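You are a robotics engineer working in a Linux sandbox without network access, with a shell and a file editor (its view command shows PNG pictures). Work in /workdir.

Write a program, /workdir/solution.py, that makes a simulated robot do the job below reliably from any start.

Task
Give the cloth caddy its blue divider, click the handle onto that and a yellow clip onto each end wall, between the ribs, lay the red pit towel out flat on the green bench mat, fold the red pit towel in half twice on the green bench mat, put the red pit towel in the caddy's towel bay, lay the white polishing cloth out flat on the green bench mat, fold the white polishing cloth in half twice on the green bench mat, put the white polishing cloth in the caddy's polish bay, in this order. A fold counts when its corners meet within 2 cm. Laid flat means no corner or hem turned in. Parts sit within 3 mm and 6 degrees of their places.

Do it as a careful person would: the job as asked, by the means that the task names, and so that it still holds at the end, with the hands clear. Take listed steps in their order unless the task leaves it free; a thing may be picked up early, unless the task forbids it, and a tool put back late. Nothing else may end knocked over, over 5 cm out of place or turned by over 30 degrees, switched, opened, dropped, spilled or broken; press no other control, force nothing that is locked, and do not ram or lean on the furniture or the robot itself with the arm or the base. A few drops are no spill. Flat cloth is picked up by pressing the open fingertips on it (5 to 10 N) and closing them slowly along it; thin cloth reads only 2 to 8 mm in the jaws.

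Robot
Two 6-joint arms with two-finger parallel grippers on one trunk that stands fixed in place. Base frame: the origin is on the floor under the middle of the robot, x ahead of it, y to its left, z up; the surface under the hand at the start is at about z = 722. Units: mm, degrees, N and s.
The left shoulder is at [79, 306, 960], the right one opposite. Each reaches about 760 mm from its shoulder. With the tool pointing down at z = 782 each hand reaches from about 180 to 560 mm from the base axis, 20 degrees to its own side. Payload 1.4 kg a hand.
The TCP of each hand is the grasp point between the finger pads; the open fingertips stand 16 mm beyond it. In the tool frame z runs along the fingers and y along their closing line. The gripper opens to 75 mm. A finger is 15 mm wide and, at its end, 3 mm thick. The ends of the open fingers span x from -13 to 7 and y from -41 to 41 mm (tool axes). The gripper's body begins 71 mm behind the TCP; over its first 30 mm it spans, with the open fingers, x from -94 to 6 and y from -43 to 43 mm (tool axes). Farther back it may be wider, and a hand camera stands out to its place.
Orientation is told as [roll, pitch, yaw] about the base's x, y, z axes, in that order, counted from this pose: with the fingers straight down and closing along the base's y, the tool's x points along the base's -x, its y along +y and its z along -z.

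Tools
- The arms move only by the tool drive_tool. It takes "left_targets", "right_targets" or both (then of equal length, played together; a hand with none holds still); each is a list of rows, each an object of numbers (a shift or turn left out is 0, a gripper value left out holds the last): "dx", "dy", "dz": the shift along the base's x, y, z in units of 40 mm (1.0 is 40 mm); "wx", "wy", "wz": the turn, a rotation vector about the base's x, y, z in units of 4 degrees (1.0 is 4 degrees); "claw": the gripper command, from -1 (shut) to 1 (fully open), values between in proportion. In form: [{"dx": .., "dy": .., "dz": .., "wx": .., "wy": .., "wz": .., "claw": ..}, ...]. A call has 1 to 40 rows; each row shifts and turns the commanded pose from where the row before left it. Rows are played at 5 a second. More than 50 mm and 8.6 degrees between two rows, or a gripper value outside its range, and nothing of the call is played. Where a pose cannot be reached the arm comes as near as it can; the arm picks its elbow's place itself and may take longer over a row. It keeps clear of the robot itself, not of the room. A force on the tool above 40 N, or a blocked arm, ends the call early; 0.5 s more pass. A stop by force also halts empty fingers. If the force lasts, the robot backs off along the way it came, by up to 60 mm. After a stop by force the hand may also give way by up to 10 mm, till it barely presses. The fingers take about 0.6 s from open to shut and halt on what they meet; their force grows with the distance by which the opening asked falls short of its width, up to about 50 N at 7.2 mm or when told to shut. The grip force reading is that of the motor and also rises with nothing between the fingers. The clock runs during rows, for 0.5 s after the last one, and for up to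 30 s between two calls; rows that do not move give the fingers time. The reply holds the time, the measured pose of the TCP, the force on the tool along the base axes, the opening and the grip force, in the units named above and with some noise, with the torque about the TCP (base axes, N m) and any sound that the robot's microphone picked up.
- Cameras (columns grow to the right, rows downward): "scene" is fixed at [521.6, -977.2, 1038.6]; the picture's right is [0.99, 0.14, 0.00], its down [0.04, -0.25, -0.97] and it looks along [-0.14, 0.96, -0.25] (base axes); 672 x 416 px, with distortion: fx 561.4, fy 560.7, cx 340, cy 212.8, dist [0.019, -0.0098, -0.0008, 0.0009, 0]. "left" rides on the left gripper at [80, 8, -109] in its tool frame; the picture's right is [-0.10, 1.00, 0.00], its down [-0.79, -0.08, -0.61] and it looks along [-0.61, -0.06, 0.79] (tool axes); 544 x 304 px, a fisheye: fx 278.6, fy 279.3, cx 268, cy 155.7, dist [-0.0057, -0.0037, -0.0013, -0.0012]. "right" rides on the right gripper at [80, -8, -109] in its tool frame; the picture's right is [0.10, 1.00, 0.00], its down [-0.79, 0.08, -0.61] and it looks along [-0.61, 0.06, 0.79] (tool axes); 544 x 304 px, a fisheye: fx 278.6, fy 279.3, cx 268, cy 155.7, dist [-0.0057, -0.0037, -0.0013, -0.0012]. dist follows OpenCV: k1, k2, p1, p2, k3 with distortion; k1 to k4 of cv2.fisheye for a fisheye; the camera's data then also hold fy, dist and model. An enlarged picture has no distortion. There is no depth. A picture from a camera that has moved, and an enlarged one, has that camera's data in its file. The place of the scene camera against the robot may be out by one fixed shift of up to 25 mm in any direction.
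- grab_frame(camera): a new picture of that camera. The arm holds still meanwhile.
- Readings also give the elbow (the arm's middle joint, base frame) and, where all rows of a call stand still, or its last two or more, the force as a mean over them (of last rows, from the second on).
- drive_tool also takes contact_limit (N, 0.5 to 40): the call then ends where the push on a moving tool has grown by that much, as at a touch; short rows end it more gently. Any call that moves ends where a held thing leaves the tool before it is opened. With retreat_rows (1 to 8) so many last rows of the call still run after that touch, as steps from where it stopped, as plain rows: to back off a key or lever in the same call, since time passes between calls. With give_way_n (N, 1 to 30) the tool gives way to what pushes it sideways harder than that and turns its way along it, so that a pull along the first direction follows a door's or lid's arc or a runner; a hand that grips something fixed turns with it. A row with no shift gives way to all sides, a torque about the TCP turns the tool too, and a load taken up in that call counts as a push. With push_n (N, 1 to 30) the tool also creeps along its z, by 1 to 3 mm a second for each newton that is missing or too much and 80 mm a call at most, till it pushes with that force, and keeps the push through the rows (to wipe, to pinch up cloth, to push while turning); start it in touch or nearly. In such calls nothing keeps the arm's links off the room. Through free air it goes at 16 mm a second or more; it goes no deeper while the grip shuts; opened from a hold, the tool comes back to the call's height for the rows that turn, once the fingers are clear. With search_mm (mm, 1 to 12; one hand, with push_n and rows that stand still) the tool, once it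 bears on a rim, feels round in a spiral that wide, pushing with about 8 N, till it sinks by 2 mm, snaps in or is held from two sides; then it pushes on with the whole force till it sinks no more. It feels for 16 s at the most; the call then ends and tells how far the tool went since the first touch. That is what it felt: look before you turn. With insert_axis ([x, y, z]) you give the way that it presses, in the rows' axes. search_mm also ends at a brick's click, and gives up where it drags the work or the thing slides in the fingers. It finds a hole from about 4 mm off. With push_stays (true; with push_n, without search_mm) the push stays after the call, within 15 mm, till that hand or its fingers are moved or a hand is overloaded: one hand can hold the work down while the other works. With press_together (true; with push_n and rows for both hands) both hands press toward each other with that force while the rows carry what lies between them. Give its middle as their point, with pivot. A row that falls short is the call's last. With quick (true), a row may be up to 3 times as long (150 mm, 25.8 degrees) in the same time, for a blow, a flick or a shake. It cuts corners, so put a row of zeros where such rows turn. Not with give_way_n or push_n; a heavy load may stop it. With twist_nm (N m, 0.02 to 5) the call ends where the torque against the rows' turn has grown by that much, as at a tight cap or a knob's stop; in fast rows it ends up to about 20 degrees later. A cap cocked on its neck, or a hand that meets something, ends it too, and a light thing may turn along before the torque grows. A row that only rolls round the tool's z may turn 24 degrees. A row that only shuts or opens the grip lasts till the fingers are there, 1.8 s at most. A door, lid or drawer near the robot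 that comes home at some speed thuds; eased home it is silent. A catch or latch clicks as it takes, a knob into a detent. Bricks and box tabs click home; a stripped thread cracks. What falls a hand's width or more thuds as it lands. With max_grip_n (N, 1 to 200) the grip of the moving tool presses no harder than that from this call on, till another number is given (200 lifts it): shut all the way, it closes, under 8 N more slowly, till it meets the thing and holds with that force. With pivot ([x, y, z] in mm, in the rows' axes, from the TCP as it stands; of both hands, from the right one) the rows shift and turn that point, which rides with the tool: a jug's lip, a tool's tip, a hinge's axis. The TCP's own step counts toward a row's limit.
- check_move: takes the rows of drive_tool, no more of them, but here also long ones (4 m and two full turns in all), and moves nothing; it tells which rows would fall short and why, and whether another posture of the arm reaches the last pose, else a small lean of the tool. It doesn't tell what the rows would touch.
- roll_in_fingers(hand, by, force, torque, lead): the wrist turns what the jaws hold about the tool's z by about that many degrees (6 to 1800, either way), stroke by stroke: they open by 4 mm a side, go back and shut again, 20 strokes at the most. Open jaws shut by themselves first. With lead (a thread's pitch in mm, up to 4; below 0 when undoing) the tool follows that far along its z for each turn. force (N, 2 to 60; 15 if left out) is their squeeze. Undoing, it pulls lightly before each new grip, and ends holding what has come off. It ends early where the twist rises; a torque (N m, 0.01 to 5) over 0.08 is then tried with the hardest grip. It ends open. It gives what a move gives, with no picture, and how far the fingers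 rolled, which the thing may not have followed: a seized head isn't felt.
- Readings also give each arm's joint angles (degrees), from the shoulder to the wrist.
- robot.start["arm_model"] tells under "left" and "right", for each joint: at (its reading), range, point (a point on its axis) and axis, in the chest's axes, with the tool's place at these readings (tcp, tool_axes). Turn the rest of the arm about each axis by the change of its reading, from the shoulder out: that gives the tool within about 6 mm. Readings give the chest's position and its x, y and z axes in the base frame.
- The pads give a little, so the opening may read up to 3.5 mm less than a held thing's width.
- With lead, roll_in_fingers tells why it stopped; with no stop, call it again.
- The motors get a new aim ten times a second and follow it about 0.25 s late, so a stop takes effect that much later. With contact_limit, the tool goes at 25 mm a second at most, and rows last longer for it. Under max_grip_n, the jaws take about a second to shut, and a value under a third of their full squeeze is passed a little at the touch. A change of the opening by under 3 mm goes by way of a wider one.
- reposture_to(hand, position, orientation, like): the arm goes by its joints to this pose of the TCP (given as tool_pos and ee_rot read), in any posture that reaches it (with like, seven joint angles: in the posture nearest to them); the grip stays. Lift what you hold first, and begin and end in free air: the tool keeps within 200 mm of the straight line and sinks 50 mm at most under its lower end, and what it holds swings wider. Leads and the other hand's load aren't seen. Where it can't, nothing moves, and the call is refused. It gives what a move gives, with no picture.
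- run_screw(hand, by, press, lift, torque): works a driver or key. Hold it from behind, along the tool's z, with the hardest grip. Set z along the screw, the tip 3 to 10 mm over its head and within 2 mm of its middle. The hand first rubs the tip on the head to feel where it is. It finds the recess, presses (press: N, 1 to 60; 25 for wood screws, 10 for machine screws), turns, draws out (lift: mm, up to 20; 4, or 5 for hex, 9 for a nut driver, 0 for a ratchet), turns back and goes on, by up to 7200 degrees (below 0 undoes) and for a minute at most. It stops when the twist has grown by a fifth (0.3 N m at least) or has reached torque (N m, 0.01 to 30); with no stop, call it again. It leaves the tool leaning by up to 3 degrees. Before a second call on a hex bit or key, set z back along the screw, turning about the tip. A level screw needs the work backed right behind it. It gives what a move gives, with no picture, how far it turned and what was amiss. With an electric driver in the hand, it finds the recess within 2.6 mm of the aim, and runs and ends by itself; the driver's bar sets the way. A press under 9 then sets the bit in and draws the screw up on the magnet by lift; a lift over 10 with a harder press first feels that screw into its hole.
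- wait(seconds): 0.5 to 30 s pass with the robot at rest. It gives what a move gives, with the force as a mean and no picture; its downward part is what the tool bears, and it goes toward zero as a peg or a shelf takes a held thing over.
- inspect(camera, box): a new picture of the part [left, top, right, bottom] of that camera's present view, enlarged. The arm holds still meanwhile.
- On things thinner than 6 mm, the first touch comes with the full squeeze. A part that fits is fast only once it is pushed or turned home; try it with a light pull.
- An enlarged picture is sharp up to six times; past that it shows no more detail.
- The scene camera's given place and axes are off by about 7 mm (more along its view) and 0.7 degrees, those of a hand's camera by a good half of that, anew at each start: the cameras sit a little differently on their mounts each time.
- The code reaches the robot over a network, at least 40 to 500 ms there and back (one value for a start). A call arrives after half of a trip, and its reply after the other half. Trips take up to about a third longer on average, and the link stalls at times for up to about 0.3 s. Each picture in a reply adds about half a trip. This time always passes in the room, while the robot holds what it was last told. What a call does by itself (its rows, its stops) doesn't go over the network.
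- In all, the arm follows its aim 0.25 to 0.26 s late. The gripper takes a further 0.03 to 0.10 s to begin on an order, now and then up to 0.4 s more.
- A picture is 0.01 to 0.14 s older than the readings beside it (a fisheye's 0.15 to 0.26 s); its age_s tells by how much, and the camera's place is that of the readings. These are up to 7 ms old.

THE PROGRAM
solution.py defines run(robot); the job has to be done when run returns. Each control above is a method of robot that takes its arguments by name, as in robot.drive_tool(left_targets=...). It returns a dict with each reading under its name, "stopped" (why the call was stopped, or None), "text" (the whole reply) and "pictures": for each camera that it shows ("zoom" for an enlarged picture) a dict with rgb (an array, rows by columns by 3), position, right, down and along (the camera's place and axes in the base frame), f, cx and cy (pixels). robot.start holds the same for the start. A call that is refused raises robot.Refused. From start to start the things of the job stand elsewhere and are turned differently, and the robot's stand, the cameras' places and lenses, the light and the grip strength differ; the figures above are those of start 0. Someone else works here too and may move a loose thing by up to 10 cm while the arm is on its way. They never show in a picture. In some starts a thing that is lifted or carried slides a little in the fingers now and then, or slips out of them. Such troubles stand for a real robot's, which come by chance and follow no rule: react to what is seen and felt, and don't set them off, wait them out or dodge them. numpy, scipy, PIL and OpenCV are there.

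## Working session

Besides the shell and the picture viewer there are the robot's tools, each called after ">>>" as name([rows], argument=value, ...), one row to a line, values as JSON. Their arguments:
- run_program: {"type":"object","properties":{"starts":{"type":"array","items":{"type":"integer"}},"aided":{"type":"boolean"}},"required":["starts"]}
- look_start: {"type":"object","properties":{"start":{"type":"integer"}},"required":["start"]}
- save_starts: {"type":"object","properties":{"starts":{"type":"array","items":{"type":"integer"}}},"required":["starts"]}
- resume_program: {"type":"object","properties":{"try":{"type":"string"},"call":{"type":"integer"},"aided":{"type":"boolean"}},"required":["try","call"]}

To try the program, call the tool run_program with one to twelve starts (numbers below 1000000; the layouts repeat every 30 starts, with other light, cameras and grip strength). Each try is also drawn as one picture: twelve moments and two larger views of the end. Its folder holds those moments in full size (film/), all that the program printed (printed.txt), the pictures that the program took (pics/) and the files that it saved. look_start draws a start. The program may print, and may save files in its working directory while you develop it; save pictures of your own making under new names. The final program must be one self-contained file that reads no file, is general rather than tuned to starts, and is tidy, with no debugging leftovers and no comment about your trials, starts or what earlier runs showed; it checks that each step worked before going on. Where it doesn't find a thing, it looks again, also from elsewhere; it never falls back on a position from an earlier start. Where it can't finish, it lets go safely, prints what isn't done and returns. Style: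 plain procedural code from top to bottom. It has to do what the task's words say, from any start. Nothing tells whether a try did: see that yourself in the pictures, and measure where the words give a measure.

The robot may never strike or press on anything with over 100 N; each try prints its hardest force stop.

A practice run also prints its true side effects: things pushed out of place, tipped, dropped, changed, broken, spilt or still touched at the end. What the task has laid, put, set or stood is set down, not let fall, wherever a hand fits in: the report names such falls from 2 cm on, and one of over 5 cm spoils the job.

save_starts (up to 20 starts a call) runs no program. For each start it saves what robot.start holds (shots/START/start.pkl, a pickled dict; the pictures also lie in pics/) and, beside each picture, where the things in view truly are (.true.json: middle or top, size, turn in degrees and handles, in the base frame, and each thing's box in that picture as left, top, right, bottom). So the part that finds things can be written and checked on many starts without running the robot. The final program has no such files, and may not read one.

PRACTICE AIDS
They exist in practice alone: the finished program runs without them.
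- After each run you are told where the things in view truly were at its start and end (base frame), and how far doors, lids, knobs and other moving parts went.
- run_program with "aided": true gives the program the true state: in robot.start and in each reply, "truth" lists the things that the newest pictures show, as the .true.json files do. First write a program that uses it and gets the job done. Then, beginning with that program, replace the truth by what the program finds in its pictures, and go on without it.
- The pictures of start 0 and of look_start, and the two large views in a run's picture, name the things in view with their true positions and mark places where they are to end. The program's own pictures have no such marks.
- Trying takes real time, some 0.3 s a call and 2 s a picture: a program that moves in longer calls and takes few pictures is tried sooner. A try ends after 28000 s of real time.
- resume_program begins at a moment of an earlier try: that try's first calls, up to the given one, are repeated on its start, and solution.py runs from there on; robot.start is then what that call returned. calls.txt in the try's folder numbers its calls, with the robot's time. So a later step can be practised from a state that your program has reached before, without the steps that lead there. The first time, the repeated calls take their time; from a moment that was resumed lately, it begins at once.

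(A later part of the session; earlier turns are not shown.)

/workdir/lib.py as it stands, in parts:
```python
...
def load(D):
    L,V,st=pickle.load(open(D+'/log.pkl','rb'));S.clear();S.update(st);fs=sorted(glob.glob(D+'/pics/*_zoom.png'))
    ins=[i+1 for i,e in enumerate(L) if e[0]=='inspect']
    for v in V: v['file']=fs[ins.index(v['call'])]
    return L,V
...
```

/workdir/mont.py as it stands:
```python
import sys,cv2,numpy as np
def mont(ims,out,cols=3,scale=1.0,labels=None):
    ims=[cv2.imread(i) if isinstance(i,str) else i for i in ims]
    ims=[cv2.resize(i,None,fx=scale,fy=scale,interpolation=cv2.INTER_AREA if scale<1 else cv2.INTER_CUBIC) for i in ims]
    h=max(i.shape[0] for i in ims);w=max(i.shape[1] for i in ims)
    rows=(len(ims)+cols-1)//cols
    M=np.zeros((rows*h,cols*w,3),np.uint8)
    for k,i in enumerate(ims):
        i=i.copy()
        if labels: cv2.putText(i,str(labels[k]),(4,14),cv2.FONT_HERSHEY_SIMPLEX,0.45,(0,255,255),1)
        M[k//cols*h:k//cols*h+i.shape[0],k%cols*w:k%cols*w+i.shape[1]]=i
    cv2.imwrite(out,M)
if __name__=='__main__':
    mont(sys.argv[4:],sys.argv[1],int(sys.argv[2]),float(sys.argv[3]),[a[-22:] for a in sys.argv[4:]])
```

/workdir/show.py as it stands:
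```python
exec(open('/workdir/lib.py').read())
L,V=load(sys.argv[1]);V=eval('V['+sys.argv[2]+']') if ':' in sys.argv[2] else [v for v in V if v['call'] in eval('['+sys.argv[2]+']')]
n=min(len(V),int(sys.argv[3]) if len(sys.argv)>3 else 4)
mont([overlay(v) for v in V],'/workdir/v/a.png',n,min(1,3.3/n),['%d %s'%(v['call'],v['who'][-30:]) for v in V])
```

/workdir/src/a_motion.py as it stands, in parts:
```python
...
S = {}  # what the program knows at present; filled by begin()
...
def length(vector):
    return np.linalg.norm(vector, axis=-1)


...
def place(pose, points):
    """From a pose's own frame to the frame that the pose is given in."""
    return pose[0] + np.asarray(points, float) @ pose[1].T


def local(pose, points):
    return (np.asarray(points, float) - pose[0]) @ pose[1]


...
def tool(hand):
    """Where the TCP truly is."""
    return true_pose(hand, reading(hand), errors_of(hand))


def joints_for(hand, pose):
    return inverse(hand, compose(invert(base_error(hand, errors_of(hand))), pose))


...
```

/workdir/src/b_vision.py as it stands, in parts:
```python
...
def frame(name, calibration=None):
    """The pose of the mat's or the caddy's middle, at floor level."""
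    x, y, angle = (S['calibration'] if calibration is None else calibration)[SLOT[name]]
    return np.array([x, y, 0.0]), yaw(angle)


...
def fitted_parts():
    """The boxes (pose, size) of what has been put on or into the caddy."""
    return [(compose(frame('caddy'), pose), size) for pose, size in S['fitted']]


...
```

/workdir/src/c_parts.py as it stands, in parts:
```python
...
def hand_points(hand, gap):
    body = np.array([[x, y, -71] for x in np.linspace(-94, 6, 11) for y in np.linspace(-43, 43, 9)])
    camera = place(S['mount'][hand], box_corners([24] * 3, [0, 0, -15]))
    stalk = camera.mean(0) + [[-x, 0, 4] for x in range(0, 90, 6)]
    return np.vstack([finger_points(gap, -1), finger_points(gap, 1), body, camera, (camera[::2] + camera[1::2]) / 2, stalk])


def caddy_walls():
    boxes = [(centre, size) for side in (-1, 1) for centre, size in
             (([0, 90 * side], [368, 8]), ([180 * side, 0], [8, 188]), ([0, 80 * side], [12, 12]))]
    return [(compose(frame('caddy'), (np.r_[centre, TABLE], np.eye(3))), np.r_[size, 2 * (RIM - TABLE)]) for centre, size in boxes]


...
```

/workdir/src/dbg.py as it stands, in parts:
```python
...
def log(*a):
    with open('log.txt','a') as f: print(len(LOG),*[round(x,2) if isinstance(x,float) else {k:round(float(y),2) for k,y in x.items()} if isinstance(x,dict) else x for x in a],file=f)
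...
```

```bash
cd /workdir; cat src/c_parts.py
```

```text
# ---------------------------------------------------------------- finding the parts

SIZE = {'divider': np.array([171.0, 4.0, 62.0]), 'handle': np.array([82.0, 20.0, 20.0]), 'clip': np.array([36.0, 11.0, 18.0])}
COLOUR = {'divider': 'blue', 'handle': 'black', 'clip': 'yellow'}
PLATE, TAB = np.array([171.0, 4.0, 40.0]), np.array([70.0, 4.0, 22.0])
BAY = {'polish': -89.0, 'towel': 89.0}


def part_edges(name):
    if name != 'divider':
        return box_edges(SIZE[name], np.zeros(3), 2.5, 2)
    plate, tab = box_edges(PLATE, -11 * UP, 2, 3), box_edges(TAB, 20 * UP, 2, 2)
    free = np.abs(plate[:, 0, 0]) > np.where(plate[:, 0, 2] > 0, 40, 66)
    return np.vstack([plate[free], tab[tab[:, 0, 2] > 12]])


def fit_part(views, name, pose, spread, span, axes=np.eye(3), pivot=None, colour=None):
    """Fits a part's pose to its outline. Spread: how far it may shift along and turn about the given axes.

    Gives the pose and the share of the outline in view that fits."""
    edges, images = part_edges(name), [tint(view, colour or COLOUR[name]) for view in views]
    basis = np.kron(np.eye(2), axes) * spread
    pivot = pose[0] if pivot is None else pivot
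    state, fitted, share = np.zeros(6), pose, 0.0
    for width, scale in narrowing(span):
        matches, outline_count = [], 0
        for view, image in zip(views, images):
            placed = placed_edges(fitted, edges)
            facing = ((view['camera'][0] - placed[:, :1]) * placed[:, 1:]).sum(2) > 0
            outline = (facing[:, 0] != facing[:, 1]) & np.isfinite(sample(image, project(view, placed[:, :1]))[:, 0])
            found, pixels, normals = find_edges(view, image, placed, width)
            matches.append((view, edges[found & outline, 0], pixels[found & outline], normals[found & outline]))
            outline_count += outline.sum()
        for _ in range(3):
            normal, pull, fitting = np.eye(6), state.copy(), 0
            for view, points, pixels, normals in matches:
                residual, gradient = misfit(view, place(fitted, points), pixels, normals)
                jacobian = by_motion(place(fitted, points), gradient, pivot) @ basis
                weighted = jacobian.T * weights(residual, 2 * scale) * 4
                normal, pull = normal + weighted @ jacobian, pull + weighted @ residual
                fitting += (np.abs(residual) < 2).sum()
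            state -= np.linalg.solve(normal, pull)
            motion = basis @ state
            fitted = pivot + motion[:3] + turn(motion[3:]) @ (pose[0] - pivot), turn(motion[3:]) @ pose[1]
            share = fitting / max(outline_count, 20)
    note_part(views, name, fitted, share)
    return fitted, share


def part_evidence(view, name, grid):
    """How much each point of a grid looks like a part, from -1 to 1."""
    pixels = project(view, grid)
    if name != 'handle':
        return np.sign(sample(tint(view, COLOUR[name]), pixels))
    light = sample(np.where(view['hidden'], np.nan, view['rgb'].mean(2)), pixels)
    around = cv2.morphologyEx(np.nan_to_num(light), cv2.MORPH_CLOSE, np.ones((35, 35)))
    evidence = np.clip((0.65 - light / (np.minimum(around, np.percentile(np.nan_to_num(light), 80)) + 1)) * 6, -1, 1)
    floor = local(frame('caddy'), sight_crossing(view, grid, FLOOR))
    on_label = (np.abs(np.abs(floor[..., 0] - 20) - 89) < LABEL[0] / 2 + 1) & (np.abs(floor[..., 1]) < LABEL[1] / 2 + 1)
    on_wall = over_caddy(view, grid, RIM, 0) != over_caddy(view, grid, FLOOR, -8)
    evidence[on_label | on_wall] = np.minimum(evidence[on_label | on_wall], 0.3)
    evidence[(sample(tint(view, 'grey'), pixels) < -0.1) | (sample(tint(view, 'not green'), pixels) < -0.1)] = -1
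    return evidence


def spot_part(views, name, centre, radius, known):
    """Looks for an upright part around a point on the surface that it stands on. Gives its pose, or None."""
    size = SIZE[name]
    grid = ground(centre + size[2] / 2 * UP, radius, 1.5 if radius < 120 else 3)
    layers = []
    for view in views:
        layers.append(np.nan_to_num(part_evidence(view, name, grid)))
        for other, other_size in known:
            layers[-1][sample(np.float32(cover(view, place(other, box_corners(other_size + 1)))), project(view, grid)) > 0.5] = -0.3
    pose, score = find_rectangle((np.mean(layers, 0) + np.max(layers, 0)) / 2, grid, size + [0, 16 * (name == 'divider'), 0], 8)
    note('spot', name, score)
    if score < 0.38:
        return None
    pose, share = fit_part(views, name, pose, np.array([8, 8, 0.5, 0.05, 0.05, 8]), 20 if name == 'divider' else 7)
    return pose if share > 0.45 else None


def find_parts(hand, name):
    """Finds the loose parts of one kind. Gives their poses, and the boxes of all loose parts seen near them."""
    polish, towel = (place(frame('caddy'), [BAY[bay], 0, FLOOR]) for bay in ('polish', 'towel'))
    mat = at_height(frame('mat')[0], MAT_TOP)
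    places = [(polish, 90, (0, 60)), (polish, 90, (-60, 30)), (mat + [0, 90, 0], 170, (0,)), (towel, 90, (0, 40)), (polish, 200, (0, 60))]
    if name == 'divider':
        places = [(at_height(mat, FLOOR) + [x, y, 0], 200, (0,)) for x, y in ((160, 50), (160, -100), (0, 0), (160, 220))]
    for centre, radius, spins in places:
        views = []
        for spin in spins:
            travel(hand, sight_pose(hand, centre, 170 + 0.7 * radius, spin, 30 * (name == 'divider'), 0.15 + 0.005 * abs(spin)), 75)
            views.append(look(hand))
            caddy_in_place(views[-1])
        views = [blanked(view, fitted_parts()) for view in views]
        boxes = []
        for kind in ('divider',) if name == 'divider' else ('clip', 'clip', 'handle')[:2 + (name == 'handle')]:
            pose = spot_part(views, kind, centre, radius, boxes + fitted_parts())
            boxes += [(pose, SIZE[kind])] if pose else []
        if any(size is SIZE[name] for _, size in boxes):
            return [pose for pose, size in boxes if size is SIZE[name]], boxes
    raise RuntimeError(f'no loose {name} was found standing upright')


# ---------------------------------------------------------------- choosing a grip

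def grips(name):
    """The ways to hold a part: a cost, the tool's pose in the part's frame, and the width between the jaws."""
    if name == 'divider':
        options = [(abs(tilt - 36) / 10, [0, 0, 22], 90, tilt, [1, 0, 8], TAB[0]) for tilt in range(24, 52, 3)]
    else:
        options = [(abs(tilt) / 10 + abs(shift) / 5, [shift, 0, 4], 0, tilt, [1, 0, 8], SIZE[name][1])
                   for tilt in range(-16, 33, 8) for shift in np.arange(-2, 3) * SIZE[name][0] / 8]
    if name == 'clip':
        options += [(2 + abs(tilt) / 10 + depth / 8, [0, 0, 9], 90, tilt, [2.5, 0, TIP[2] - depth], SIZE[name][0])
                    for tilt in [*range(-24, 32, 8), *range(32, 56, 2)] for depth in ((6, 11, 16) if tilt > 40 else (6,))]
    for cost, point, heading, tilt, pad, width in options:
        rotation = aim(UP, heading, tilt)[1]
        yield cost, (point - rotation @ pad, rotation), width


def hand_points(hand, gap):
    body = np.array([[x, y, -71] for x in np.linspace(-94, 6, 11) for y in np.linspace(-43, 43, 9)])
    camera = place(S['mount'][hand], box_corners([24] * 3, [0, 0, -15]))
    stalk = camera.mean(0) + [[-x, 0, 4] for x in range(0, 90, 6)]
    return np.vstack([finger_points(gap, -1), finger_points(gap, 1), body, camera, (camera[::2] + camera[1::2]) / 2, stalk])


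def caddy_walls():
    boxes = [(centre, size) for side in (-1, 1) for centre, size in
             (([0, 90 * side], [368, 8]), ([180 * side, 0], [8, 188]), ([0, 80 * side], [12, 12]))]
    return [(compose(frame('caddy'), (np.r_[centre, TABLE], np.eye(3))), np.r_[size, 2 * (RIM - TABLE)]) for centre, size in boxes]


def clearance(points, boxes):
    room = points[:, 2].min() - TABLE + 2
    for pose, size in boxes:
        beyond = np.abs(local(pose, points)) - size / 2
        room = min(room, (length(np.maximum(beyond, 0)) + np.minimum(beyond.max(1), 0)).min())
    return room


def awkwardness(hand, pose, points, boxes):
    """A cost that grows as a pose nears the limits of the arm or brings the hand close to something."""
    spare = min(reserve(hand, pose), reserve(hand, raised(pose, 35)) + 5)
    if spare < -5:
        return np.inf
    room = clearance(place(pose, points), boxes)
    return np.inf if room < 0 else max(0, 16 - spare) ** 2 / 50 + max(0, 9 - room) ** 2 / 5


def either_way(pose):
    return [pose, (pose[0], pose[1] @ yaw(180))]


def choose_carry(hand, name, source, target, loose, seat):
    """The best way for a hand to take a part from one pose to another."""
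    best, shapes = {'cost': np.inf}, {}
    around = caddy_walls() + fitted_parts() + [box for box in loose if box[0] is not source]
    for cost, grip, width in grips(name):
        gap = min(75, width + 13)
        if gap not in shapes:
            shapes[gap] = hand_points(hand, gap)
        carry = {'hand': hand, 'name': name, 'size': SIZE[name], 'grip': grip, 'width': width, 'gap': gap, 'cost': cost}
        for key, pose, boxes in (('target', target, fitted_parts() if seat else around), ('source', source, around)):
            if carry['cost'] < best['cost']:
                costs = [awkwardness(hand, compose(way, grip), shapes[gap], boxes) for way in either_way(pose)]
                carry.update({key: either_way(pose)[np.argmin(costs)], 'cost': carry['cost'] + min(costs)})
        if carry['cost'] < best['cost']:
            best = carry
    return best


def choose_carries(hand, name, sources, seat, loose, direct=True):
    """The carries that bring one of the parts to its seat: one, or two with a change of grip on the mat."""
    options = [(0 if direct else np.inf, [choose_carry(hand, name, source, seat, loose, True)]) for source in sources]
    if name != 'divider' and min(extra + carries[0]['cost'] for extra, carries in options) > 12:
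        spots = [(at_height(frame('mat')[0], MAT_TOP + SIZE[name][2] / 2) + [x, y, 0], yaw(angle))
                 for x in (-90, -20, 50) for y in (120, 60) for angle in range(0, 180, 20)]
        onward = [choose_carry(hand, name, spot, seat, loose, True) for spot in spots if all(length(spot[0] - box[0][0]) > 65 for box in loose)]
        options += [(2 + 3 * (helper != hand), [choose_carry(helper, name, source, last['source'], loose, False), last])
                    for last in sorted(onward, key=lambda carry: carry['cost'])[:16] if last['cost'] < np.inf
                    for helper in SIDE for source in sources]
    costs = [extra + sum(carry['cost'] for carry in carries) for extra, carries in options]
    if min(costs) == np.inf:
        raise RuntimeError(f'the {name} stands where it cannot be gripped')
    note_carries(options[np.argmin(costs)][1])
    return options[np.argmin(costs)][1]


# ---------------------------------------------------------------- fitting the parts

ENTRY = {'divider': 40.0, 'handle': 10.0, 'clip': 14.0}  # how far above its seat a part first meets the caddy or the divider


def seat_of(name, end=0):
    height = {'divider': FLOOR + 31, 'handle': FLOOR + 62, 'clip': RIM - 5}[name]
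    return compose(frame('caddy'), (np.array([177.5 * end, 0, height]), yaw(90)))


def as_felt(view, pose):
    """Corrects a pose found in a view by what the arm's model is off by there."""
    return compose(true_pose(view['hand'], view['read'], errors_of(view['hand'])), compose(invert(view['tool']), pose))


def holds(carry):
    return -4.5 < opening(carry['hand']) - carry['width'] < 1.5


def let_go(hand, gap):
    """Opens the hand where it stands and draws it back."""
    relax(hand)
    plan(hand, claw=opening(hand), rows=1)
    plan(hand, claw=gap, rows=2)
    pause(hand, 2)
    back = raised((place(goal(hand), [0, 0, -10]), goal(hand)[1]), 5)
    plan(hand, back, step=8)
    plan(hand, raised(back, 30), step=15)
    if not play():
        plan(hand, raised(back, 30), gap, step=12)
        play()
    S['held'].pop(hand, None)
    loosen('caddy', 2)


def pick(carry):
    """Grips a part and lifts it. Tells whether the hand has it."""
    hand, name = carry['hand'], carry['name']
    change_to(hand)
    travel(hand, raised(compose(carry['source'], carry['grip']), 42), carry['gap'])
    view = look(hand)
    locate(view)
    source, share = fit_part([blanked(view, fitted_parts())], name, carry['source'], np.array([3, 3, 1, 0.2, 0.2, 3]), 12)
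    if share < (0.25 if name == 'handle' else 0.4):
        return False
    pose = as_felt(view, compose(source, carry['grip']))
    line_up(hand, raised(pose, 13), 9, tolerance=1.0 if name == 'divider' else 1.8)
    dip(hand, 9, 2)
    plan(hand, pose, step=5)
    arrived = play() and tool(hand)[0][2] - pose[0][2] < 4
    note('at grip', tips(hand) - place(pose, TIP))
    if arrived:
        plan(hand, claw=carry['width'] - 3, rows=4)
        plan(hand, claw=0, rows=1)
        pause(hand, 1)
        play()
    note('closed', opening(hand))
    if not arrived or not holds(carry):
        let_go(hand, carry['gap'])
        return False
    S['held'][hand] = carry
    carry['grip'] = place(carry['grip'], local(pose, tool(hand)[0]) * [1, 0, 1]), carry['grip'][1]
    plan(hand, raised(pose, 20), step=6)
    plan(hand, raised(pose, 90 if name == 'divider' else 55), step=20)
    play()
    return still_holds(carry)


def still_holds(carry):
    if not holds(carry):
        S['held'].pop(carry['hand'], None)
    return holds(carry)


def lower(hand, pose, force=0.0):
    """Goes down to a pose in short stages for as long as the hand follows. Gives the height that is left."""
    left = tool(hand)[0][2] - pose[0][2]
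    for _ in range(8):
        before = left
        plan(hand, raised(pose, max(-1, left - 10)), rows=4, push=-force * UP)
        play()
        left = tool(hand)[0][2] - pose[0][2]
        note('lower', force, tool(hand)[0] - pose[0], S['reply'][hand + '_wrist_force'])
        if left < 1.5 or before - left < 3:
            break
    return left


def wiggle(hand, pose, radius):
    for angle in np.arange(1, 17) * 45:
        plan(hand, (pose[0] + yaw(angle)[:, 0] * radius * angle / 720, pose[1]), rows=1)
    plan(hand, pose, rows=1)
    play()


def measure_hold(carry, view, colour=None):
    """Finds how the part sits in the fingers. Tells whether it shows there."""
    pose, share = fit_part([view], carry['name'], compose(view['tool'], invert(carry['grip'])), np.array([2, 1, 2, 1.5, 4, 1.5]),
                           32, view['tool'][1], place(view['tool'], [0, 0, 8]), colour)
    if share > 0.45:
        carry['grip'] = compose(invert(pose), view['tool'])
    return share > 0.45


def set_down(carry):
    hand = carry['hand']
    travel(hand, raised(compose(carry['target'], carry['grip']), 20))
    measure_hold(carry, look(hand, FINGERS), 'not green' if carry['name'] == 'handle' else None)
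    plan(hand, raised(compose(carry['target'], carry['grip']), -1), step=4)
    play()
    let_go(hand, carry['gap'])


def engaged(carry, pose):
    """Whether the held part has entered its seat, rather than resting on it or passing beside it."""
    off = local(compose(pose, invert(carry['grip'])), compose(tool(carry['hand']), invert(carry['grip']))[0])
    return off[2] < ENTRY[carry['name']] - 4 and abs(off[1]) < 4.5


def insert(carry):
    """Puts the held part into its seat and lets go of it. Tells whether it got that far."""
    hand, name, entry = carry['hand'], carry['name'], ENTRY[carry['name']]
    seat, snaps = compose(invert(frame('caddy')), carry['target']), S['snaps']
    for _ in range(7):
        if name == 'handle':  # it is too glossy to be measured against the caddy
            travel(hand, sight_pose(hand, place(frame('mat'), [-50, 60, MAT_TOP]), 200, slant=0.5))
            measure_hold(carry, look(hand, FINGERS), 'not green')
        travel(hand, raised(compose(compose(frame('caddy'), seat), carry['grip']), entry + 16), height=CLEAR + 25 * (name == 'divider'))
        if name != 'handle':
            measure_hold(carry, look(hand, AHEAD if name == 'divider' else FINGERS))
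        view = look(hand, WIDE)
        if not still_holds(carry):
            return False
        if not caddy_in_place(view):
            continue
        pose = as_felt(view, compose(compose(frame('caddy'), seat), carry['grip']))
        line_up(hand, raised(pose, entry), 7, local(carry['grip'], -carry['size'][2] / 2 * UP))
        note_truth('above', name, seat, tips(hand) - place(pose, TIP))
        dip(hand, tool(hand)[0][2] - pose[0][2] - entry + 6, 4)
        play()
        note_truth('dipped', name, seat, tips(hand) - place(pose, TIP))
        left = lower(hand, pose)
        if left > entry - 4:
            note_truth('stuck', name, seat, tips(hand) - place(pose, TIP))
            wiggle(hand, raised(pose, left - 4), 4.5)
            lower(hand, pose)
        for force in (5,) if name == 'divider' else (7, 13):
            if engaged(carry, pose) and S['snaps'] == snaps:
                left = lower(hand, pose, force)
                note_truth('pushed', name, seat, tips(hand) - place(pose, TIP))
        if S['snaps'] > snaps or engaged(carry, pose) and left < 12:
            let_go(hand, carry['gap'])
            note_truth('released', name, seat, 0)
            return True
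        relax(hand)
        plan(hand, raised(tool(hand), entry + 14 - left), step=8)
        play()
        loosen('caddy', 2)
    raise RuntimeError(f'the {name} does not go into its place')


def press_home(hand, name, part, force):
    """Presses on a part's top with the shut fingers."""
    top = part[0] + SIZE[name][2] / 2 * UP
    poses = [aim(top, heading, tilt) for tilt in range(0, 58, 3) for heading in outward(hand, top) + np.array([0, -15, 15, 30])]
    shape = hand_points(hand, 0)
    pose = min(poses, key=lambda pose: awkwardness(hand, pose, shape, fitted_parts() if name == 'clip' else []) + 10 * pose[1][2, 2])
    touch = np.array([np.interp(-pose[1][2, 0], [0, 0.2], [1, 6]), 0, TIP[2]])
    pose = top - pose[1] @ touch, pose[1]
    travel(hand, raised(pose, 20), 0)
    line_up(hand, pose, 8, touch, 1.2)
    dip(hand, tool(hand)[0][2] - pose[0][2] + 2, 3)
    plan(hand, rows=4, push=-force * UP)
    play()
    note('press', tool(hand)[0] - pose[0], S['reply'][hand + '_wrist_force'])
    plan(hand, rows=2, push=np.zeros(3))
    plan(hand, raised(pose, 40), step=15)
    play()
    loosen('caddy', 2)


def inspect_seat(name, end):
    """Looks at a part's seat from two sides. Gives the part's pose there, or None if it doesn't show."""
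    views = []
    change_to('left')
    for spin in (-60, 20):
        travel('left', sight_pose('left', seat_of(name, end)[0], 200, spin, 10), 75)
        views.append(look('left'))
        caddy_in_place(views[-1])
    fits = [fit_part(views, name, raised(seat_of(name, end), lift), np.array([1.5, 1.5, 5, 2, 2, 1]), 7) for lift in (0, 6)]
    pose, share = max(fits, key=lambda fit: fit[1])
    return pose if share > 0.35 else None


def made_fast(name, end, snaps):
    """Makes sure that an inserted part is home: by its snap, or else by sight and by pressing on it."""
    for force in (10, 16, 22, 0):
        if S['snaps'] > snaps:
            return True
        pose = inspect_seat(name, end)
        if not pose:
            return False
        home = length(pose[0] - seat_of(name, end)[0]) < 2.5 and pose[1][2, 2] > np.cos(np.radians(1.5 if name == 'divider' else 5))
        if home and (name == 'divider' or not force):
            return True
        if force:
            press_home('left', name, pose, force)
            note_truth('pressed', name, compose(invert(frame('caddy')), seat_of(name, end)), 0)
    return length(pose[0] - seat_of(name, end)[0]) < 4


def clear_way():
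    """Moves the loose parts that the divider would land on to the mat."""
    for _ in range(6):
        change_to('left')
        _, loose = find_parts('left', 'handle')
        spans = [local(frame('caddy'), place(pose, box_corners(size)))[:, 0] for pose, size in loose]
        blocking = [box for box, span in zip(loose, spans) if span.min() < 11 and span.max() > -11]
        if not blocking:
            return
        name = 'clip' if blocking[0][1] is SIZE['clip'] else 'handle'
        carry = choose_carries('left', name, [blocking[0][0]], seat_of(name, name == 'clip'), loose, False)[0]
        if pick(carry):
            set_down(carry)
    raise RuntimeError("a loose part stays in the divider's way")


def mount(hand, name, end=0):
    """Finds a loose part and fits it to the caddy."""
    for _ in range(5):
        change_to(hand)
        sources, loose = find_parts(hand, name)
        carries = choose_carries(hand, name, sources, seat_of(name, end), loose)
        if len(carries) == 2:
            if not pick(carries[0]):
                continue
            set_down(carries[0])
        snaps = S['snaps']
        if pick(carries[-1]) and insert(carries[-1]) and made_fast(name, end, snaps):
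            seat = compose(invert(frame('caddy')), seat_of(name, end))
            S['fitted'] += [(raised(seat, -11), PLATE), (raised(seat, 20), TAB)] if name == 'divider' else [(seat, SIZE[name])]
            return
    raise RuntimeError(f'the {name} could not be picked up and fitted')
```

```bash
cd /workdir; for s in 51 29; do echo "=== $s"; grep -v "locate\|fingertips" runs/009_start$s/log.txt | cut -c1-170 | tail -75; done
```

```text
=== 51
59 released divider felt 0 true [ 0.0 -1.0  0.0] 0.0 0
64 fit divider 0.78 err [ 1.4  0.5 -1.4] 0.39 tilt 0 1.38
64 fit divider 0.78 err [ 1.2  0.4 -1.2] 0.29 tilt 0 1.03
64 ===== handle 0 98.6
69 spot clip 0.71
69 fit clip 0.88 err [-0.4  0.1  0.0] 0.38 tilt 0 0.0
69 spot clip 0.63
69 fit clip 0.85 err [ 0.3 -1.2  0.2] -2.03 tilt 0 0.0
69 spot handle 0.52
69 fit handle 0.81 err [ 0.3  0.2 -0.6] -0.36 tilt 0 0.01
69 carry left handle cost 0.0 w 20.0 tilt -0.0 [-3.0  0.0 -4.0] [409.7  41.0 788.0]
72 fit handle 0.78 err [ 1.1  0.3 -2.6] -0.83 tilt 0 0.11
73 line [-0.8  0.4]
74 at grip [ 3.6 -1.8 19.7]
74 closed 32.5
80 spot clip 0.68
80 fit clip 0.88 err [-0.5 -0.2  0.1] 0.19 tilt 0 0.0
80 spot clip 0.62
80 fit clip 0.83 err [ 0.2 -1.5  0.2] -2.57 tilt 0 0.0
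80 spot handle 0.51
80 fit handle 0.81 err [ 0.2 -0.1 -0.5] -0.22 tilt 0 0.01
80 carry left handle cost 0.0 w 20.0 tilt -0.0 [-3.0  0.0 -4.0] [409.8  41.2 788.0]
83 fit handle 0.85 err [ 0.9  0.5 -2.7] 0.57 tilt 0 0.15
84 line [-2.2  0.1]
85 line [-0.7  0.2]
86 at grip [ 3.7 -3.1 20.0]
86 closed 33.1
92 spot clip 0.7
92 fit clip 0.86 err [-0.4  0.1  0.0] 0.45 tilt 0 0.0
92 spot clip 0.63
92 fit clip 0.86 err [ 0.3 -1.3  0.2] -1.91 tilt 0 0.0
92 spot handle 0.52
92 fit handle 0.8 err [ 0.1  0.0 -0.5] -0.24 tilt 0 0.01
92 carry left handle cost 0.0 w 20.0 tilt -0.0 [-3.0  0.0 -4.0] [409.7  41.4 788.0]
95 fit handle 0.78 err [ 0.6  0.7 -2.2] 1.34 tilt 0 0.01
96 line [-1.2 -0.4]
97 at grip [ 3.2 -2.4 19.5]
97 closed 33.3
103 spot clip 0.7
103 fit clip 0.88 err [-0.4 -0.1  0.1] 0.45 tilt 0 0.0
103 spot clip 0.63
103 fit clip 0.84 err [ 0.2 -1.4  0.2] -2.25 tilt 0 0.0
103 spot handle 0.51
103 fit handle 0.8 err [ 0.2 -0.1 -0.6] -0.11 tilt 0 0.01
103 carry left handle cost 0.0 w 20.0 tilt -0.0 [-3.0  0.0 -4.0] [409.6  41.6 788.0]
106 fit handle 0.82 err [ 0.5  0.7 -2.2] 1.38 tilt 0 0.0
107 line [-0.1 -0.4]
108 at grip [ 4.1 -2.4 19.9]
108 closed 33.1
114 spot clip 0.69
114 fit clip 0.88 err [-0.3 -0.0  0.1] 0.27 tilt 0 0.0
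114 spot clip 0.63
114 fit clip 0.85 err [ 0.3 -1.4  0.2] -2.36 tilt 0 0.0
114 spot handle 0.51
114 fit handle 0.81 err [ 0.1 -0.1 -0.6] -0.03 tilt 0 0.01
114 carry left handle cost 0.0 w 20.0 tilt -0.0 [-3.0  0.0 -4.0] [409.5  41.6 788.0]
117 fit handle 0.9 err [ 0.6  0.6 -2.4] 0.33 tilt 0 0.01
118 line [ 0.0 -0.9]
119 at grip [ 4.4 -3.3 20.2]
119 closed 32.5
120 EXC Traceback (most recent call last):
  File "solution.py", line 1791, in run
    try: main(Spy(robot))
         ~~~~^^^^^^^^^^^^
  File "solution.py", line 1826, in main
    if START not in PLAN: return assemble()
                                 ~~~~~~~~^^
  File "solution.py", line 1822, in assemble
    log('=====',n,e,S['reply']['time_s']);mount(h,n,e)
                                          ~~~~~^^^^^^^
  File "solution.py", line 1197, in mount
    raise RuntimeError(f'the {name} could not be picked up and fitted')
RuntimeError: the handle could not be picked up and fitted

120 END sim 186.3 real 315.8 cpu 5.18
=== 29
135 dipped handle felt [-1.0 -1.5  9.6] true [ 2.4  2.8 11.0] 0.0 2
136 lower 0.0 [-0.0 -0.6  9.4] [-0.7, 1.2, 5.8]
136 stuck handle felt [-0.3 -1.2  9.5] true [ 2.4  2.8 11.0] 0.0 2
138 lower 0.0 [-0.0 -7.1 10.9] [3.2, -1.0, 4.0]
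141 fit handle 0.85 err [ 2.2 -0.1 -2.6] -0.2 tilt 1 0.54
144 line [-3.9  4.8]
145 line [-0.2  1.1]
146 line [0.3 0.5]
146 above handle felt [ 1.9 -0.5 15.0] true [ 5.4  3.8 16.0] 0.0 1
147 dipped handle felt [-0.3 -0.6  9.2] true [ 3.4  3.8 11.0] 0.0 1
148 lower 0.0 [0.7 0.3 9.1] [-1.9, 1.3, 4.1]
148 stuck handle felt [ 0.6 -0.2  9.1] true [ 3.4  3.8 10.0] 0.0 1
150 lower 0.0 [ 1.0 -8.0 10.1] [4.8, -1.4, 5.3]
153 fit handle 0.83 err [ 1.3 -1.2 -2.0] -0.42 tilt 1 0.35
156 line [-4.1  6.6]
157 line [-1.4  0.6]
158 line [ 0.8 -0.8]
158 above handle felt [ 1.7 -1.6 15.1] true [ 4.4  2.8 15.0] 0.0 2
159 dipped handle felt [ 1.1 -2.6  9.9] true [ 3.4  1.8 11.0] 0.0 2
160 lower 0.0 [ 1.1 -1.8  9.8] [-3.2, 3.2, 4.1]
160 stuck handle felt [ 1.1 -2.6  9.9] true [ 3.4  1.8 11.0] 0.0 2
162 lower 0.0 [ 2.2 -9.9 11.1] [2.3, -1.6, 6.0]
165 fit handle 0.83 err [ 2.3 -0.8 -2.0] -0.41 tilt 1 0.49
168 line [-2.7  4.6]
169 line [-1.9  0.9]
170 line [-1.8 -0.6]
171 line [-1.5 -0.8]
172 line [-1.3 -0.8]
173 line [ 1.2 -0.2]
174 line [-1.1  0.8]
175 above handle felt [-0.2  0.8 13.7] true [ 2.4  4.8 15.0] 1.0 1
176 dipped handle felt [-0.8  0.0 10.1] true [ 2.4  3.8 11.0] 0.0 1
177 lower 0.0 [-0.3 -0.1  9.0] [-1.7, 1.5, 3.5]
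177 stuck handle felt [-0.4 -0.6  9.0] true [ 2.4  3.8 10.0] 0.0 1
179 lower 0.0 [ 1.2 -7.3 10.5] [5.3, -2.0, 5.4]
182 fit handle 0.75 err [ 2.0 -0.2 -1.8] -0.59 tilt 1 0.25
185 line [-3.6  4.3]
186 line [-3.0  0.9]
187 line [-0.1 -1.3]
188 line [ 0.4 -0.5]
188 above handle felt [ 1.7 -1.4 15.5] true [ 4.4  2.8 16.0] 0.0 2
189 dipped handle felt [0.7 0.8 8.6] true [ 3.4  4.8 10.0] 0.0 1
190 lower 0.0 [1.3 1.0 8.7] [-1.8, 0.7, 4.4]
190 stuck handle felt [1.4 0.7 8.7] true [ 4.4  4.8 10.0] 0.0 1
192 lower 0.0 [ 4.2 -3.2  9.3] [2.9, -1.1, 5.8]
195 fit handle 0.85 err [ 1.1 -0.1 -2.3] -0.6 tilt 1 0.53
198 line [-3.7  6.3]
199 line [-2.3  2.3]
200 line [ 2.0 -0.2]
201 line [ 1.1 -0.7]
202 line [-1.6 -0.7]
203 line [-1.0 -1.0]
204 line [-0.0 -1.1]
205 above handle felt [ 0.7 -0.2 12.4] true [ 3.4  3.8 13.0] 0.0 2
206 dipped handle felt [ 3.4 -0.1  9.5] true [ 6.4  3.8 11.0] 0.0 2
207 lower 0.0 [ 3.0 -0.4  9.1] [-0.9, 0.5, 4.1]
207 stuck handle felt [ 3.1 -1.1  9.1] true [ 6.4  3.8 11.0] 0.0 2
209 lower 0.0 [ 4.2 -5.9  9.5] [4.8, -2.5, 6.6]
210 EXC olution.py", line 1791, in run
    try: main(Spy(robot))
         ~~~~^^^^^^^^^^^^
  File "solution.py", line 1826, in main
    if START not in PLAN: return assemble()
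                                 ~~~~~~~~^^
  File "solution.py", line 1822, in assemble
    log('=====',n,e,S['reply']['time_s']);mount(h,n,e)
                                          ~~~~~^^^^^^^
  File "solution.py", line 1193, in mount
    if pick(carries[-1]) and insert(carries[-1]) and made_fast(name, end, snaps):
                             ~~~~~~^^^^^^^^^^^^^
  File "solution.py", line 1113, in insert
    raise RuntimeError(f'the {name} does not go into its place')
RuntimeError: the handle does not go into its place

210 END sim 385.5 real 619.82 cpu 5.79
```

```bash
cd /workdir; for s in 10; do echo "=== $s"; grep -v "locate\|fingertips\| line \|spot" runs/009_start$s/log.txt | cut -c1-150 | sed -n '1,140p'; done; python3 show.py runs/009_start51 72,80,79 3
```

```text
=== 10
31 fit clip 0.77 err [-0.6  0.0  0.4] -2.09 tilt 0 0.0
31 fit clip 0.78 err [0.7 0.0 0.1] 0.71 tilt 0 0.0
31 fit handle 0.95 err [ 0.3 -0.4 -0.5] -1.05 tilt 0 0.0
34 ===== divider 0 54.4
37 fit divider 0.99 err [-0.1  0.7 -0.4] -0.2 tilt 0 0.01
37 carry right divider cost 0.0 w 70.0 tilt 36.0 [ 0.0  2.3 13.8] [458.2  42.6 757.0]
40 fit divider 0.98 err [ 3.8 -0.7  1.8] 0.26 tilt 0 0.16
42 at grip [ 1.0 -0.4  3.6]
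43 closed 68.9
46 fit divider 0.85 err [ 3.3 -4.2  1.0] 0.01 tilt 1 0.63
54 above divider felt [ 1.9  0.6 44.3] true [ 2.0 -1.0 44.0] 0.0 1
55 dipped divider felt [ 1.2 -0.2 39.7] true [ 2.0 -2.0 40.0] 0.0 1
56 lower 0.0 [-0.2  0.9 31.0] [-0.1, 1.0, 1.9]
57 lower 0.0 [-0.2  1.1 23.0] [0.9, 0.9, 2.6]
58 lower 0.0 [ 0.1  1.1 13.8] [-0.1, 0.8, 1.5]
59 lower 0.0 [0.4 0.5 4.8] [-0.3, 0.9, 2.2]
60 lower 0.0 [-0.1  1.1  0.9] [0.1, 1.0, 3.5]
61 lower 5 [-0.5  1.4 -0.1] [0.1, 0.4, 8.4]
61 pushed divider felt [-0.6  1.4 -0.2] true [-0.0 -1.0  1.0] 0.0 1
62 released divider felt 0 true [-0.0 -1.0  0.0] 0.0 0
67 fit divider 0.74 err [-0.4  1.0  2.2] 0.18 tilt 0 1.31
67 fit divider 0.74 err [-0.4  0.9  2.2] 0.19 tilt 0 1.35
67 ===== handle 0 102.6
72 fit clip 0.84 err [0.0 0.2 0.3] -1.71 tilt 0 0.0
72 fit clip 0.81 err [ 1.0  0.0 -0.1] 0.09 tilt 0 0.0
72 fit handle 0.97 err [ 0.6 -0.0 -0.9] -0.96 tilt 0 0.0
72 carry left handle cost 0.86 w 20.0 tilt 8.0 [-1.9  0.0 -4.3] [458.9  42.3 788.0]
75 fit handle 0.6 err [-0.2 -1.2 -1.8] -0.89 tilt 0 0.06
77 at grip [-0.1  1.4  0.8]
78 closed 18.8
81 fit handle 0.71 err [ 0.6 -2.6 -2.9] -0.47 tilt 6 5.74
86 above handle felt [ 2.0 -1.7 15.7] true [ 3.2  1.7 18.0] 1.0 2
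87 dipped handle felt [-1.7 -0.3  6.9] true [-0.8  3.7  9.0] 1.0 1
88 lower 0.0 [-1.1 -1.5  6.6] [-0.3, 1.7, 4.9]
88 stuck handle felt [-1.3 -2.0  6.6] true [0.2 3.7 9.0] 1.0 1
90 TEXT assemble>mount>insert>lower ['heard: snap']
90 lower 0.0 [-1.3 -4.7 -1.5] [1.2, -1.4, 3.5]
91 released handle felt 0 true [-0.8 -0.3  0.0] 0.0 0
91 ===== clip -1 143.1
96 fit clip 0.73 err [-0.6 -0.1  0.5] -1.77 tilt 0 0.0
96 fit clip 0.79 err [ 0.6 -0.1  0.2] 0.68 tilt 0 0.0
96 carry left clip cost 2.4 w 11.0 tilt 24.0 [ 0.5  0.0 -4.5] [280.7  43.8 761.0]
99 fit clip 0.63 err [-0.7  0.3  0.4] -0.77 tilt 0 0.0
102 at grip [-0.7  2.0  0.3]
103 closed 10.2
106 fit clip 0.5 err [-4.9 -0.6  0.2] -0.6 tilt 2 0.73
110 above clip felt [ 1.6 -2.2 19.3] true [ 1.1  0.6 19.0] 0.0 1
111 dipped clip felt [-0.3 -0.1 12.4] true [-0.9  2.6 12.0] 0.0 1
112 lower 0.0 [ 0.1 -0.8 11.5] [-2.9, 3.7, 10.6]
112 stuck clip felt [ 0.1 -1.0 11.5] true [-0.9  1.6 11.0] 1.0 0
114 lower 0.0 [ 0.9 -2.8  1.8] [-1.6, 2.2, 6.4]
115 lower 0.0 [ 0.9 -3.0  1.8] [-1.3, 1.3, 4.6]
116 lower 7 [ 1.6 -2.5  1.4] [-0.6, 1.2, 11.7]
116 pushed clip felt [ 1.7 -2.9  1.5] true [ 0.1 -0.4  1.0] 0.0 0
117 TEXT assemble>mount>insert>lower ['heard: snap']
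117 lower 13 [ 1.7 -1.6  0.1] [1.5, 1.1, 19.1]
117 pushed clip felt [ 1.8 -1.9  0.1] true [ 0.1 -0.4  0.0] 0.0 0
118 released clip felt 0 true [ 0.1 -0.4  0.0] 0.0 0
118 ===== clip 1 186.6
123 fit clip 0.79 err [ 0.7 -0.0  0.1] 0.46 tilt 0 0.0
123 carry right clip cost 0.0 w 11.0 tilt -0.0 [-3.0  0.0 -4.0] [ 342.2 -104.1  733.0]
123 carry left clip cost 10.2 w 36.0 tilt 50.0 [ 0.0 11.3 -2.4] [636.2  43.0 761.0]
126 fit clip 0.59 err [-0.6 -0.0  0.3] 0.34 tilt 0 0.01
128 at grip [0.1 2.0 1.2]
129 closed 10.3
132 fit clip 0.91 err [-0.5 -2.2  1.5] -1.19 tilt 1 1.5
137 fit clip 0.26 err [ 0.3 -6.9  1.9] -2.0 tilt 0 0.01
148 fit clip 1.0 err [-0.4 -0.4  0.1] -0.7 tilt 0 0.0
148 carry left clip cost 10.15 w 36.0 tilt 50.0 [ 0.0 11.3 -2.4] [635.8  42.1 761.0]
151 fit clip 0.0 err [-0.4 -0.4  0.1] -0.7 tilt 0 0.0
162 fit clip 1.0 err [-0.3 -0.4  0.2] -0.68 tilt 0 0.0
162 carry left clip cost 10.14 w 36.0 tilt 50.0 [ 0.0 11.3 -2.4] [635.7  42.2 761.0]
165 fit clip 0.0 err [-0.3 -0.4  0.2] -0.68 tilt 0 0.0
176 fit clip 1.0 err [-0.4 -0.5  0.1] 0.89 tilt 0 0.0
176 carry left clip cost 10.17 w 36.0 tilt 50.0 [ 0.0 11.3 -2.4] [635.8  41.8 761.0]
179 fit clip 0.0 err [-0.4 -0.5  0.1] 0.89 tilt 0 0.0
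190 fit clip 1.0 err [-0.4 -0.5  0.1] -0.66 tilt 0 0.0
190 carry left clip cost 10.16 w 36.0 tilt 50.0 [ 0.0 11.3 -2.4] [635.9  42.3 761.0]
193 fit clip 0.0 err [-0.4 -0.5  0.1] -0.66 tilt 0 0.0
193 EXC Traceback (most recent call last):
    try: main(Spy(robot))
         ~~~~^^^^^^^^^^^^
    if START not in PLAN: return assemble()
                                 ~~~~~~~~^^
    log('=====',n,e,S['reply']['time_s']);mount(h,n,e)
                                          ~~~~~^^^^^^^
    raise RuntimeError(f'the {name} could not be picked up and fitted')
RuntimeError: the clip could not be picked up and fitted

193 END sim 327.1 real 537.64 cpu 10.99
```

View /workdir/v/a.png

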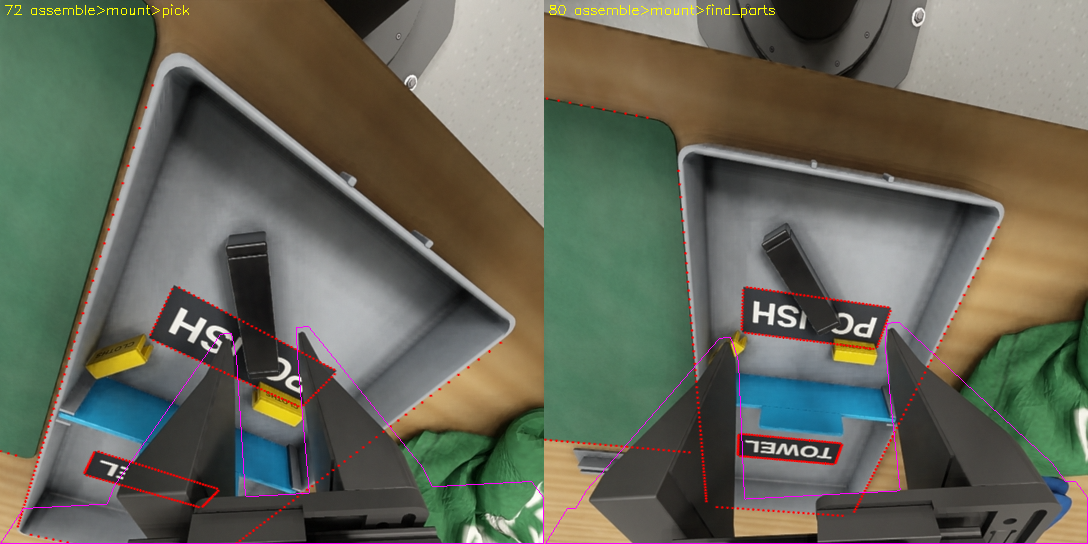

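```bash
cd /workdir; cat > t1.py <<'E'
import pickle,sys,numpy as np
sys.argv=['x']
exec(open('src/a_motion.py').read());exec(open('src/b_vision.py').read());exec(open('src/c_parts.py').read());exec(open('src/d_cloth.py').read())
np.set_printoptions(suppress=True,linewidth=200,precision=1,floatmode='fixed')
def ld(d):
    L,V_,s=pickle.load(open(f'runs/{d}/log.pkl','rb'));S.clear();S.update(s);return L,V_
def at(L,i):
    S['reply']=L[i-1][2];S['command']=L[i-1][3];S['calibration']=L[i-1][7]
E
cat > t2.py <<'E'
exec(open('t1.py').read())
L,VW=ld('009_start51')
for i in (73,74,86):
    at(L,i);p=tool('left');print(i,L[i-1][2]['text'].split('\n')[-3:],L[i-1][2]['left_wrist_force'],L[i-1][2]['left_moment'],L[i-1][2]['left_joint angles'])
    pts=place(p,hand_points('left',33))
    print(p[0],local(frame('caddy'),p[0]),p[1][:,0],joints_for('left',p),joints_for('left',L[i-1][6]['left']))
    for b in fitted_parts()+caddy_walls():
        beyond=np.abs(local(b[0],pts))-b[1]/2;d=length(np.maximum(beyond, 0)) + np.minimum(beyond.max(1), 0);print(round(d.min(),1),hand_points('left',33)[d.argmin()])
E
python3 t2.py; ls runs/009_start51/film | head -20
```

```text
73 ["left joints allow a turn about the tool's z of: [200.0, -40.0]", 'chest position: [0.0, -0.2, 959.8]', 'chest axes: [[1.0, 0.0, 0.0], [0.0, 1.0, 0.0], [0.0, 0.0, 1.0]]'] [0.8, -0.6, 2.3] [-0.02, 0.07, 0.02] [39.0, 40.2, 0.0, 103.2, 38.7, 88.6, 75.5]
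[311.4  24.4 766.9] [-98.4 -15.9 766.9] [-0.8 -0.6 -0.0] [-39.2  40.1 103.4  35.2  90.3 -76.6] [-39.2  40.3 102.8  35.7  90.3 -76.6]
49.7 [-54.0 -30.3 -32.0]
34.2 [-67.0 -35.6 -45.0]
49.1 [  7.0 -21.2   0.0]
59.1 [ 7.0 21.6 -4.0]
80.2 [-38.6 -28.6 -28.0]
55.1 [-54.0  30.3 -32.0]
190.3 [-94.0 -43.0 -71.0]
76.3 [-79.0  16.5 -57.0]
74 ["left joints allow a turn about the tool's z of: [200.0, -40.0]", 'chest position: [-0.1, -0.2, 959.8]', 'chest axes: [[1.0, 0.0, 0.0001], [0.0, 1.0, 0.0], [-0.0001, 0.0, 1.0]]'] [-1.9, 2.2, 14.5] [0.22, 0.03, 0.0] [38.7, 40.5, 0.0, 103.2, 38.4, 87.9, 75.0]
[311.6  25.2 765.3] [-98.2 -15.1 765.3] [-0.8 -0.6  0.0] [-38.8  40.4 103.4  35.0  90.9 -76.0] [-39.2  43.6 103.2  33.5  90.3 -76.6]
47.7 [-54.0 -30.3 -32.0]
32.0 [-67.0 -35.6 -45.0]
49.7 [  7.0 -21.6  -4.0]
59.2 [ 7.0 22.0 -8.0]
79.8 [-38.6 -28.6 -28.0]
53.0 [-54.0  30.3 -32.0]
188.4 [-94.0 -43.0 -71.0]
73.4 [-79.0  16.5 -57.0]
86 ["left joints allow a turn about the tool's z of: [200.0, -30.0]", 'chest position: [-0.1, -0.2, 959.8]', 'chest axes: [[1.0, 0.0, 0.0001], [0.0, 1.0, 0.0], [-0.0001, 0.0, 1.0]]'] [-1.3, 1.8, 14.3] [0.22, 0.1, -0.08] [38.8, 40.3, 0.0, 103.4, 38.3, 88.3, 77.6]
[311.7  23.9 765.7] [-98.3 -16.4 765.7] [-0.8 -0.6 -0.0] [-39.1  40.3 103.7  34.9  90.6 -78.4] [-39.2  43.5 103.5  33.2  90.4 -77.9]
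48.6 [-54.0 -30.3 -32.0]
33.0 [-67.0 -35.6 -45.0]
48.8 [  7.0 -21.6  -4.0]
58.7 [ 7.0 22.0 -8.0]
80.5 [-38.6 -28.6 -28.0]
53.8 [-54.0  30.3 -32.0]
190.0 [-94.0 -43.0 -71.0]
75.4 [-79.0  16.5 -57.0]
00_0s.png
01_16s.png
02_28s.png
03_46s.png
04_58s.png
05_75s.png
06_87s.png
07_108s.png
08_122s.png
09_146s.png
10_164s.png
11_186s.png
```

```bash
cd /workdir; grep fingertips runs/009_start*/log.txt | cut -c1-150; sed -n '/^139 /,/^146 /p' runs/009_start29/log.txt; grep "^14[0-3] " runs/009_start29/log.txt; cat show.py lib.py; python3 show.py runs/009_start29 141,143 2
```

```text
runs/009_start10/log.txt:5 fingertips [20.0 -1.3  7.7 -2.6] 2.65
runs/009_start10/log.txt:16 fingertips [-17.8  -0.9 -26.5  -1.4] 3.23
runs/009_start17/log.txt:5 fingertips [11.3  9.8 13.8  9.4] 1.16
runs/009_start17/log.txt:16 fingertips [-17.9 -25.6   7.2 -29.1] 12.02
runs/009_start18/log.txt:5 fingertips [-15.4 -14.3   3.1 -11.8] 5.29
runs/009_start18/log.txt:16 fingertips [ 7.8 -3.1  9.6 -4.7] 0.7
runs/009_start2/log.txt:5 fingertips [-0.1 22.0  0.4 24.1] 3.37
runs/009_start2/log.txt:16 fingertips [-11.6   2.4  20.7  -2.0] 14.24
runs/009_start24/log.txt:5 fingertips [-11.3  12.8  12.5  14.7] 7.82
runs/009_start24/log.txt:16 fingertips [-24.4  26.2   3.2  23.2] 12.65
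runs/009_start25/log.txt:5 fingertips [-7.6  0.2  4.6  2.6] 2.28
runs/009_start25/log.txt:16 fingertips [ 4.0 -1.0 17.3 -3.5] 3.15
runs/009_start29/log.txt:8 fingertips [-3.1 -2.1 -7.2 -5.4] 1.86
runs/009_start29/log.txt:19 fingertips [-5.9 20.0  8.7 17.9] 4.25
runs/009_start3/log.txt:5 fingertips [  6.9  -0.1 -10.4   2.8] 6.73
runs/009_start3/log.txt:16 fingertips [ 6.1 25.2 12.7 25.4] 3.29
runs/009_start4/log.txt:5 fingertips [-15.5 -17.6   0.6 -12.5] 6.52
runs/009_start4/log.txt:16 fingertips [-1.7  2.4  2.8  1.5] 0.33
runs/009_start5/log.txt:5 fingertips [-10.6  -2.0 -12.8  -1.1] 0.86
runs/009_start5/log.txt:16 fingertips [10.7 -1.3 13.8 -1.6] 0.77
runs/009_start51/log.txt:5 fingertips [ 1.6 -4.8  1.2 -3.2] 0.45
runs/009_start51/log.txt:16 fingertips [-2.8 34.2  4.4 34.0] 5.09
runs/009_start6/log.txt:5 fingertips [ 9.3 16.0 30.3 18.4] 8.83
runs/009_start6/log.txt:16 fingertips [-4.9 20.7 -0.1 23.7] 3.39
141 fit handle 0.85 err [ 2.2 -0.1 -2.6] -0.2 tilt 1 0.54
143 locate {'caddy': 0.83, 'mat': 0.99} [ 0.0 -0.0  0.0  0.1  0.2 -0.0]
exec(open('/workdir/lib.py').read())
L,V=load(sys.argv[1]);V=eval('V['+sys.argv[2]+']') if ':' in sys.argv[2] else [v for v in V if v['call'] in eval('['+sys.argv[2]+']')]
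n=min(len(V),int(sys.argv[3]) if len(sys.argv)>3 else 4)
mont([overlay(v) for v in V],'/workdir/v/a.png',n,min(1,3.3/n),['%d %s'%(v['call'],v['who'][-30:]) for v in V])
import glob,pickle,os,sys,json
from mont import mont
exec(''.join(open(f).read() for f in sorted(glob.glob('/workdir/src/[a-d]_*.py'))))
np.set_printoptions(suppress=True,linewidth=200,precision=1,floatmode='fixed')
def load(D):
    L,V,st=pickle.load(open(D+'/log.pkl','rb'));S.clear();S.update(st);fs=sorted(glob.glob(D+'/pics/*_zoom.png'))
    ins=[i+1 for i,e in enumerate(L) if e[0]=='inspect']
    for v in V: v['file']=fs[ins.index(v['call'])]
    return L,V
def full(v):
    v=dict(v,rgb=cv2.imread(v['file'])[...,::-1].astype(np.float32));S['calibration']=v['cal'].copy()
    v['hidden']=cover(v,place(v['tool'],box_corners([100,130,40],[-42,0,-82])))
    for s in(-1,1): v['hidden']|=cover(v,place(v['tool'],finger_points(v['gap'],s,1.2)))
    return v
def dots(im,v,P,col,r=1):
    for u in project(v,np.reshape(P,(-1,3))):
        if abs(u).max()<2000: cv2.circle(im,tuple((u*8).round().astype(int).tolist()),int(r*8),col,-1,cv2.LINE_AA,3)
def overlay(v):
    v=full(v);im=cv2.imread(v['file'])
    for n,c,e in LANDMARKS: e=placed_edges(frame(n),e);dots(im,v,e[in_sight(v,c,e),0],(0,0,255),.7)
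    cv2.drawContours(im,cv2.findContours(np.uint8(v['hidden']),0,1)[0],-1,(255,0,255))
    for n,p in v.get('parts',[]): dots(im,v,placed_edges(p,part_edges(n))[:,0],(255,0,0) if n!='divider' else (0,255,255),.7)
    return im
```

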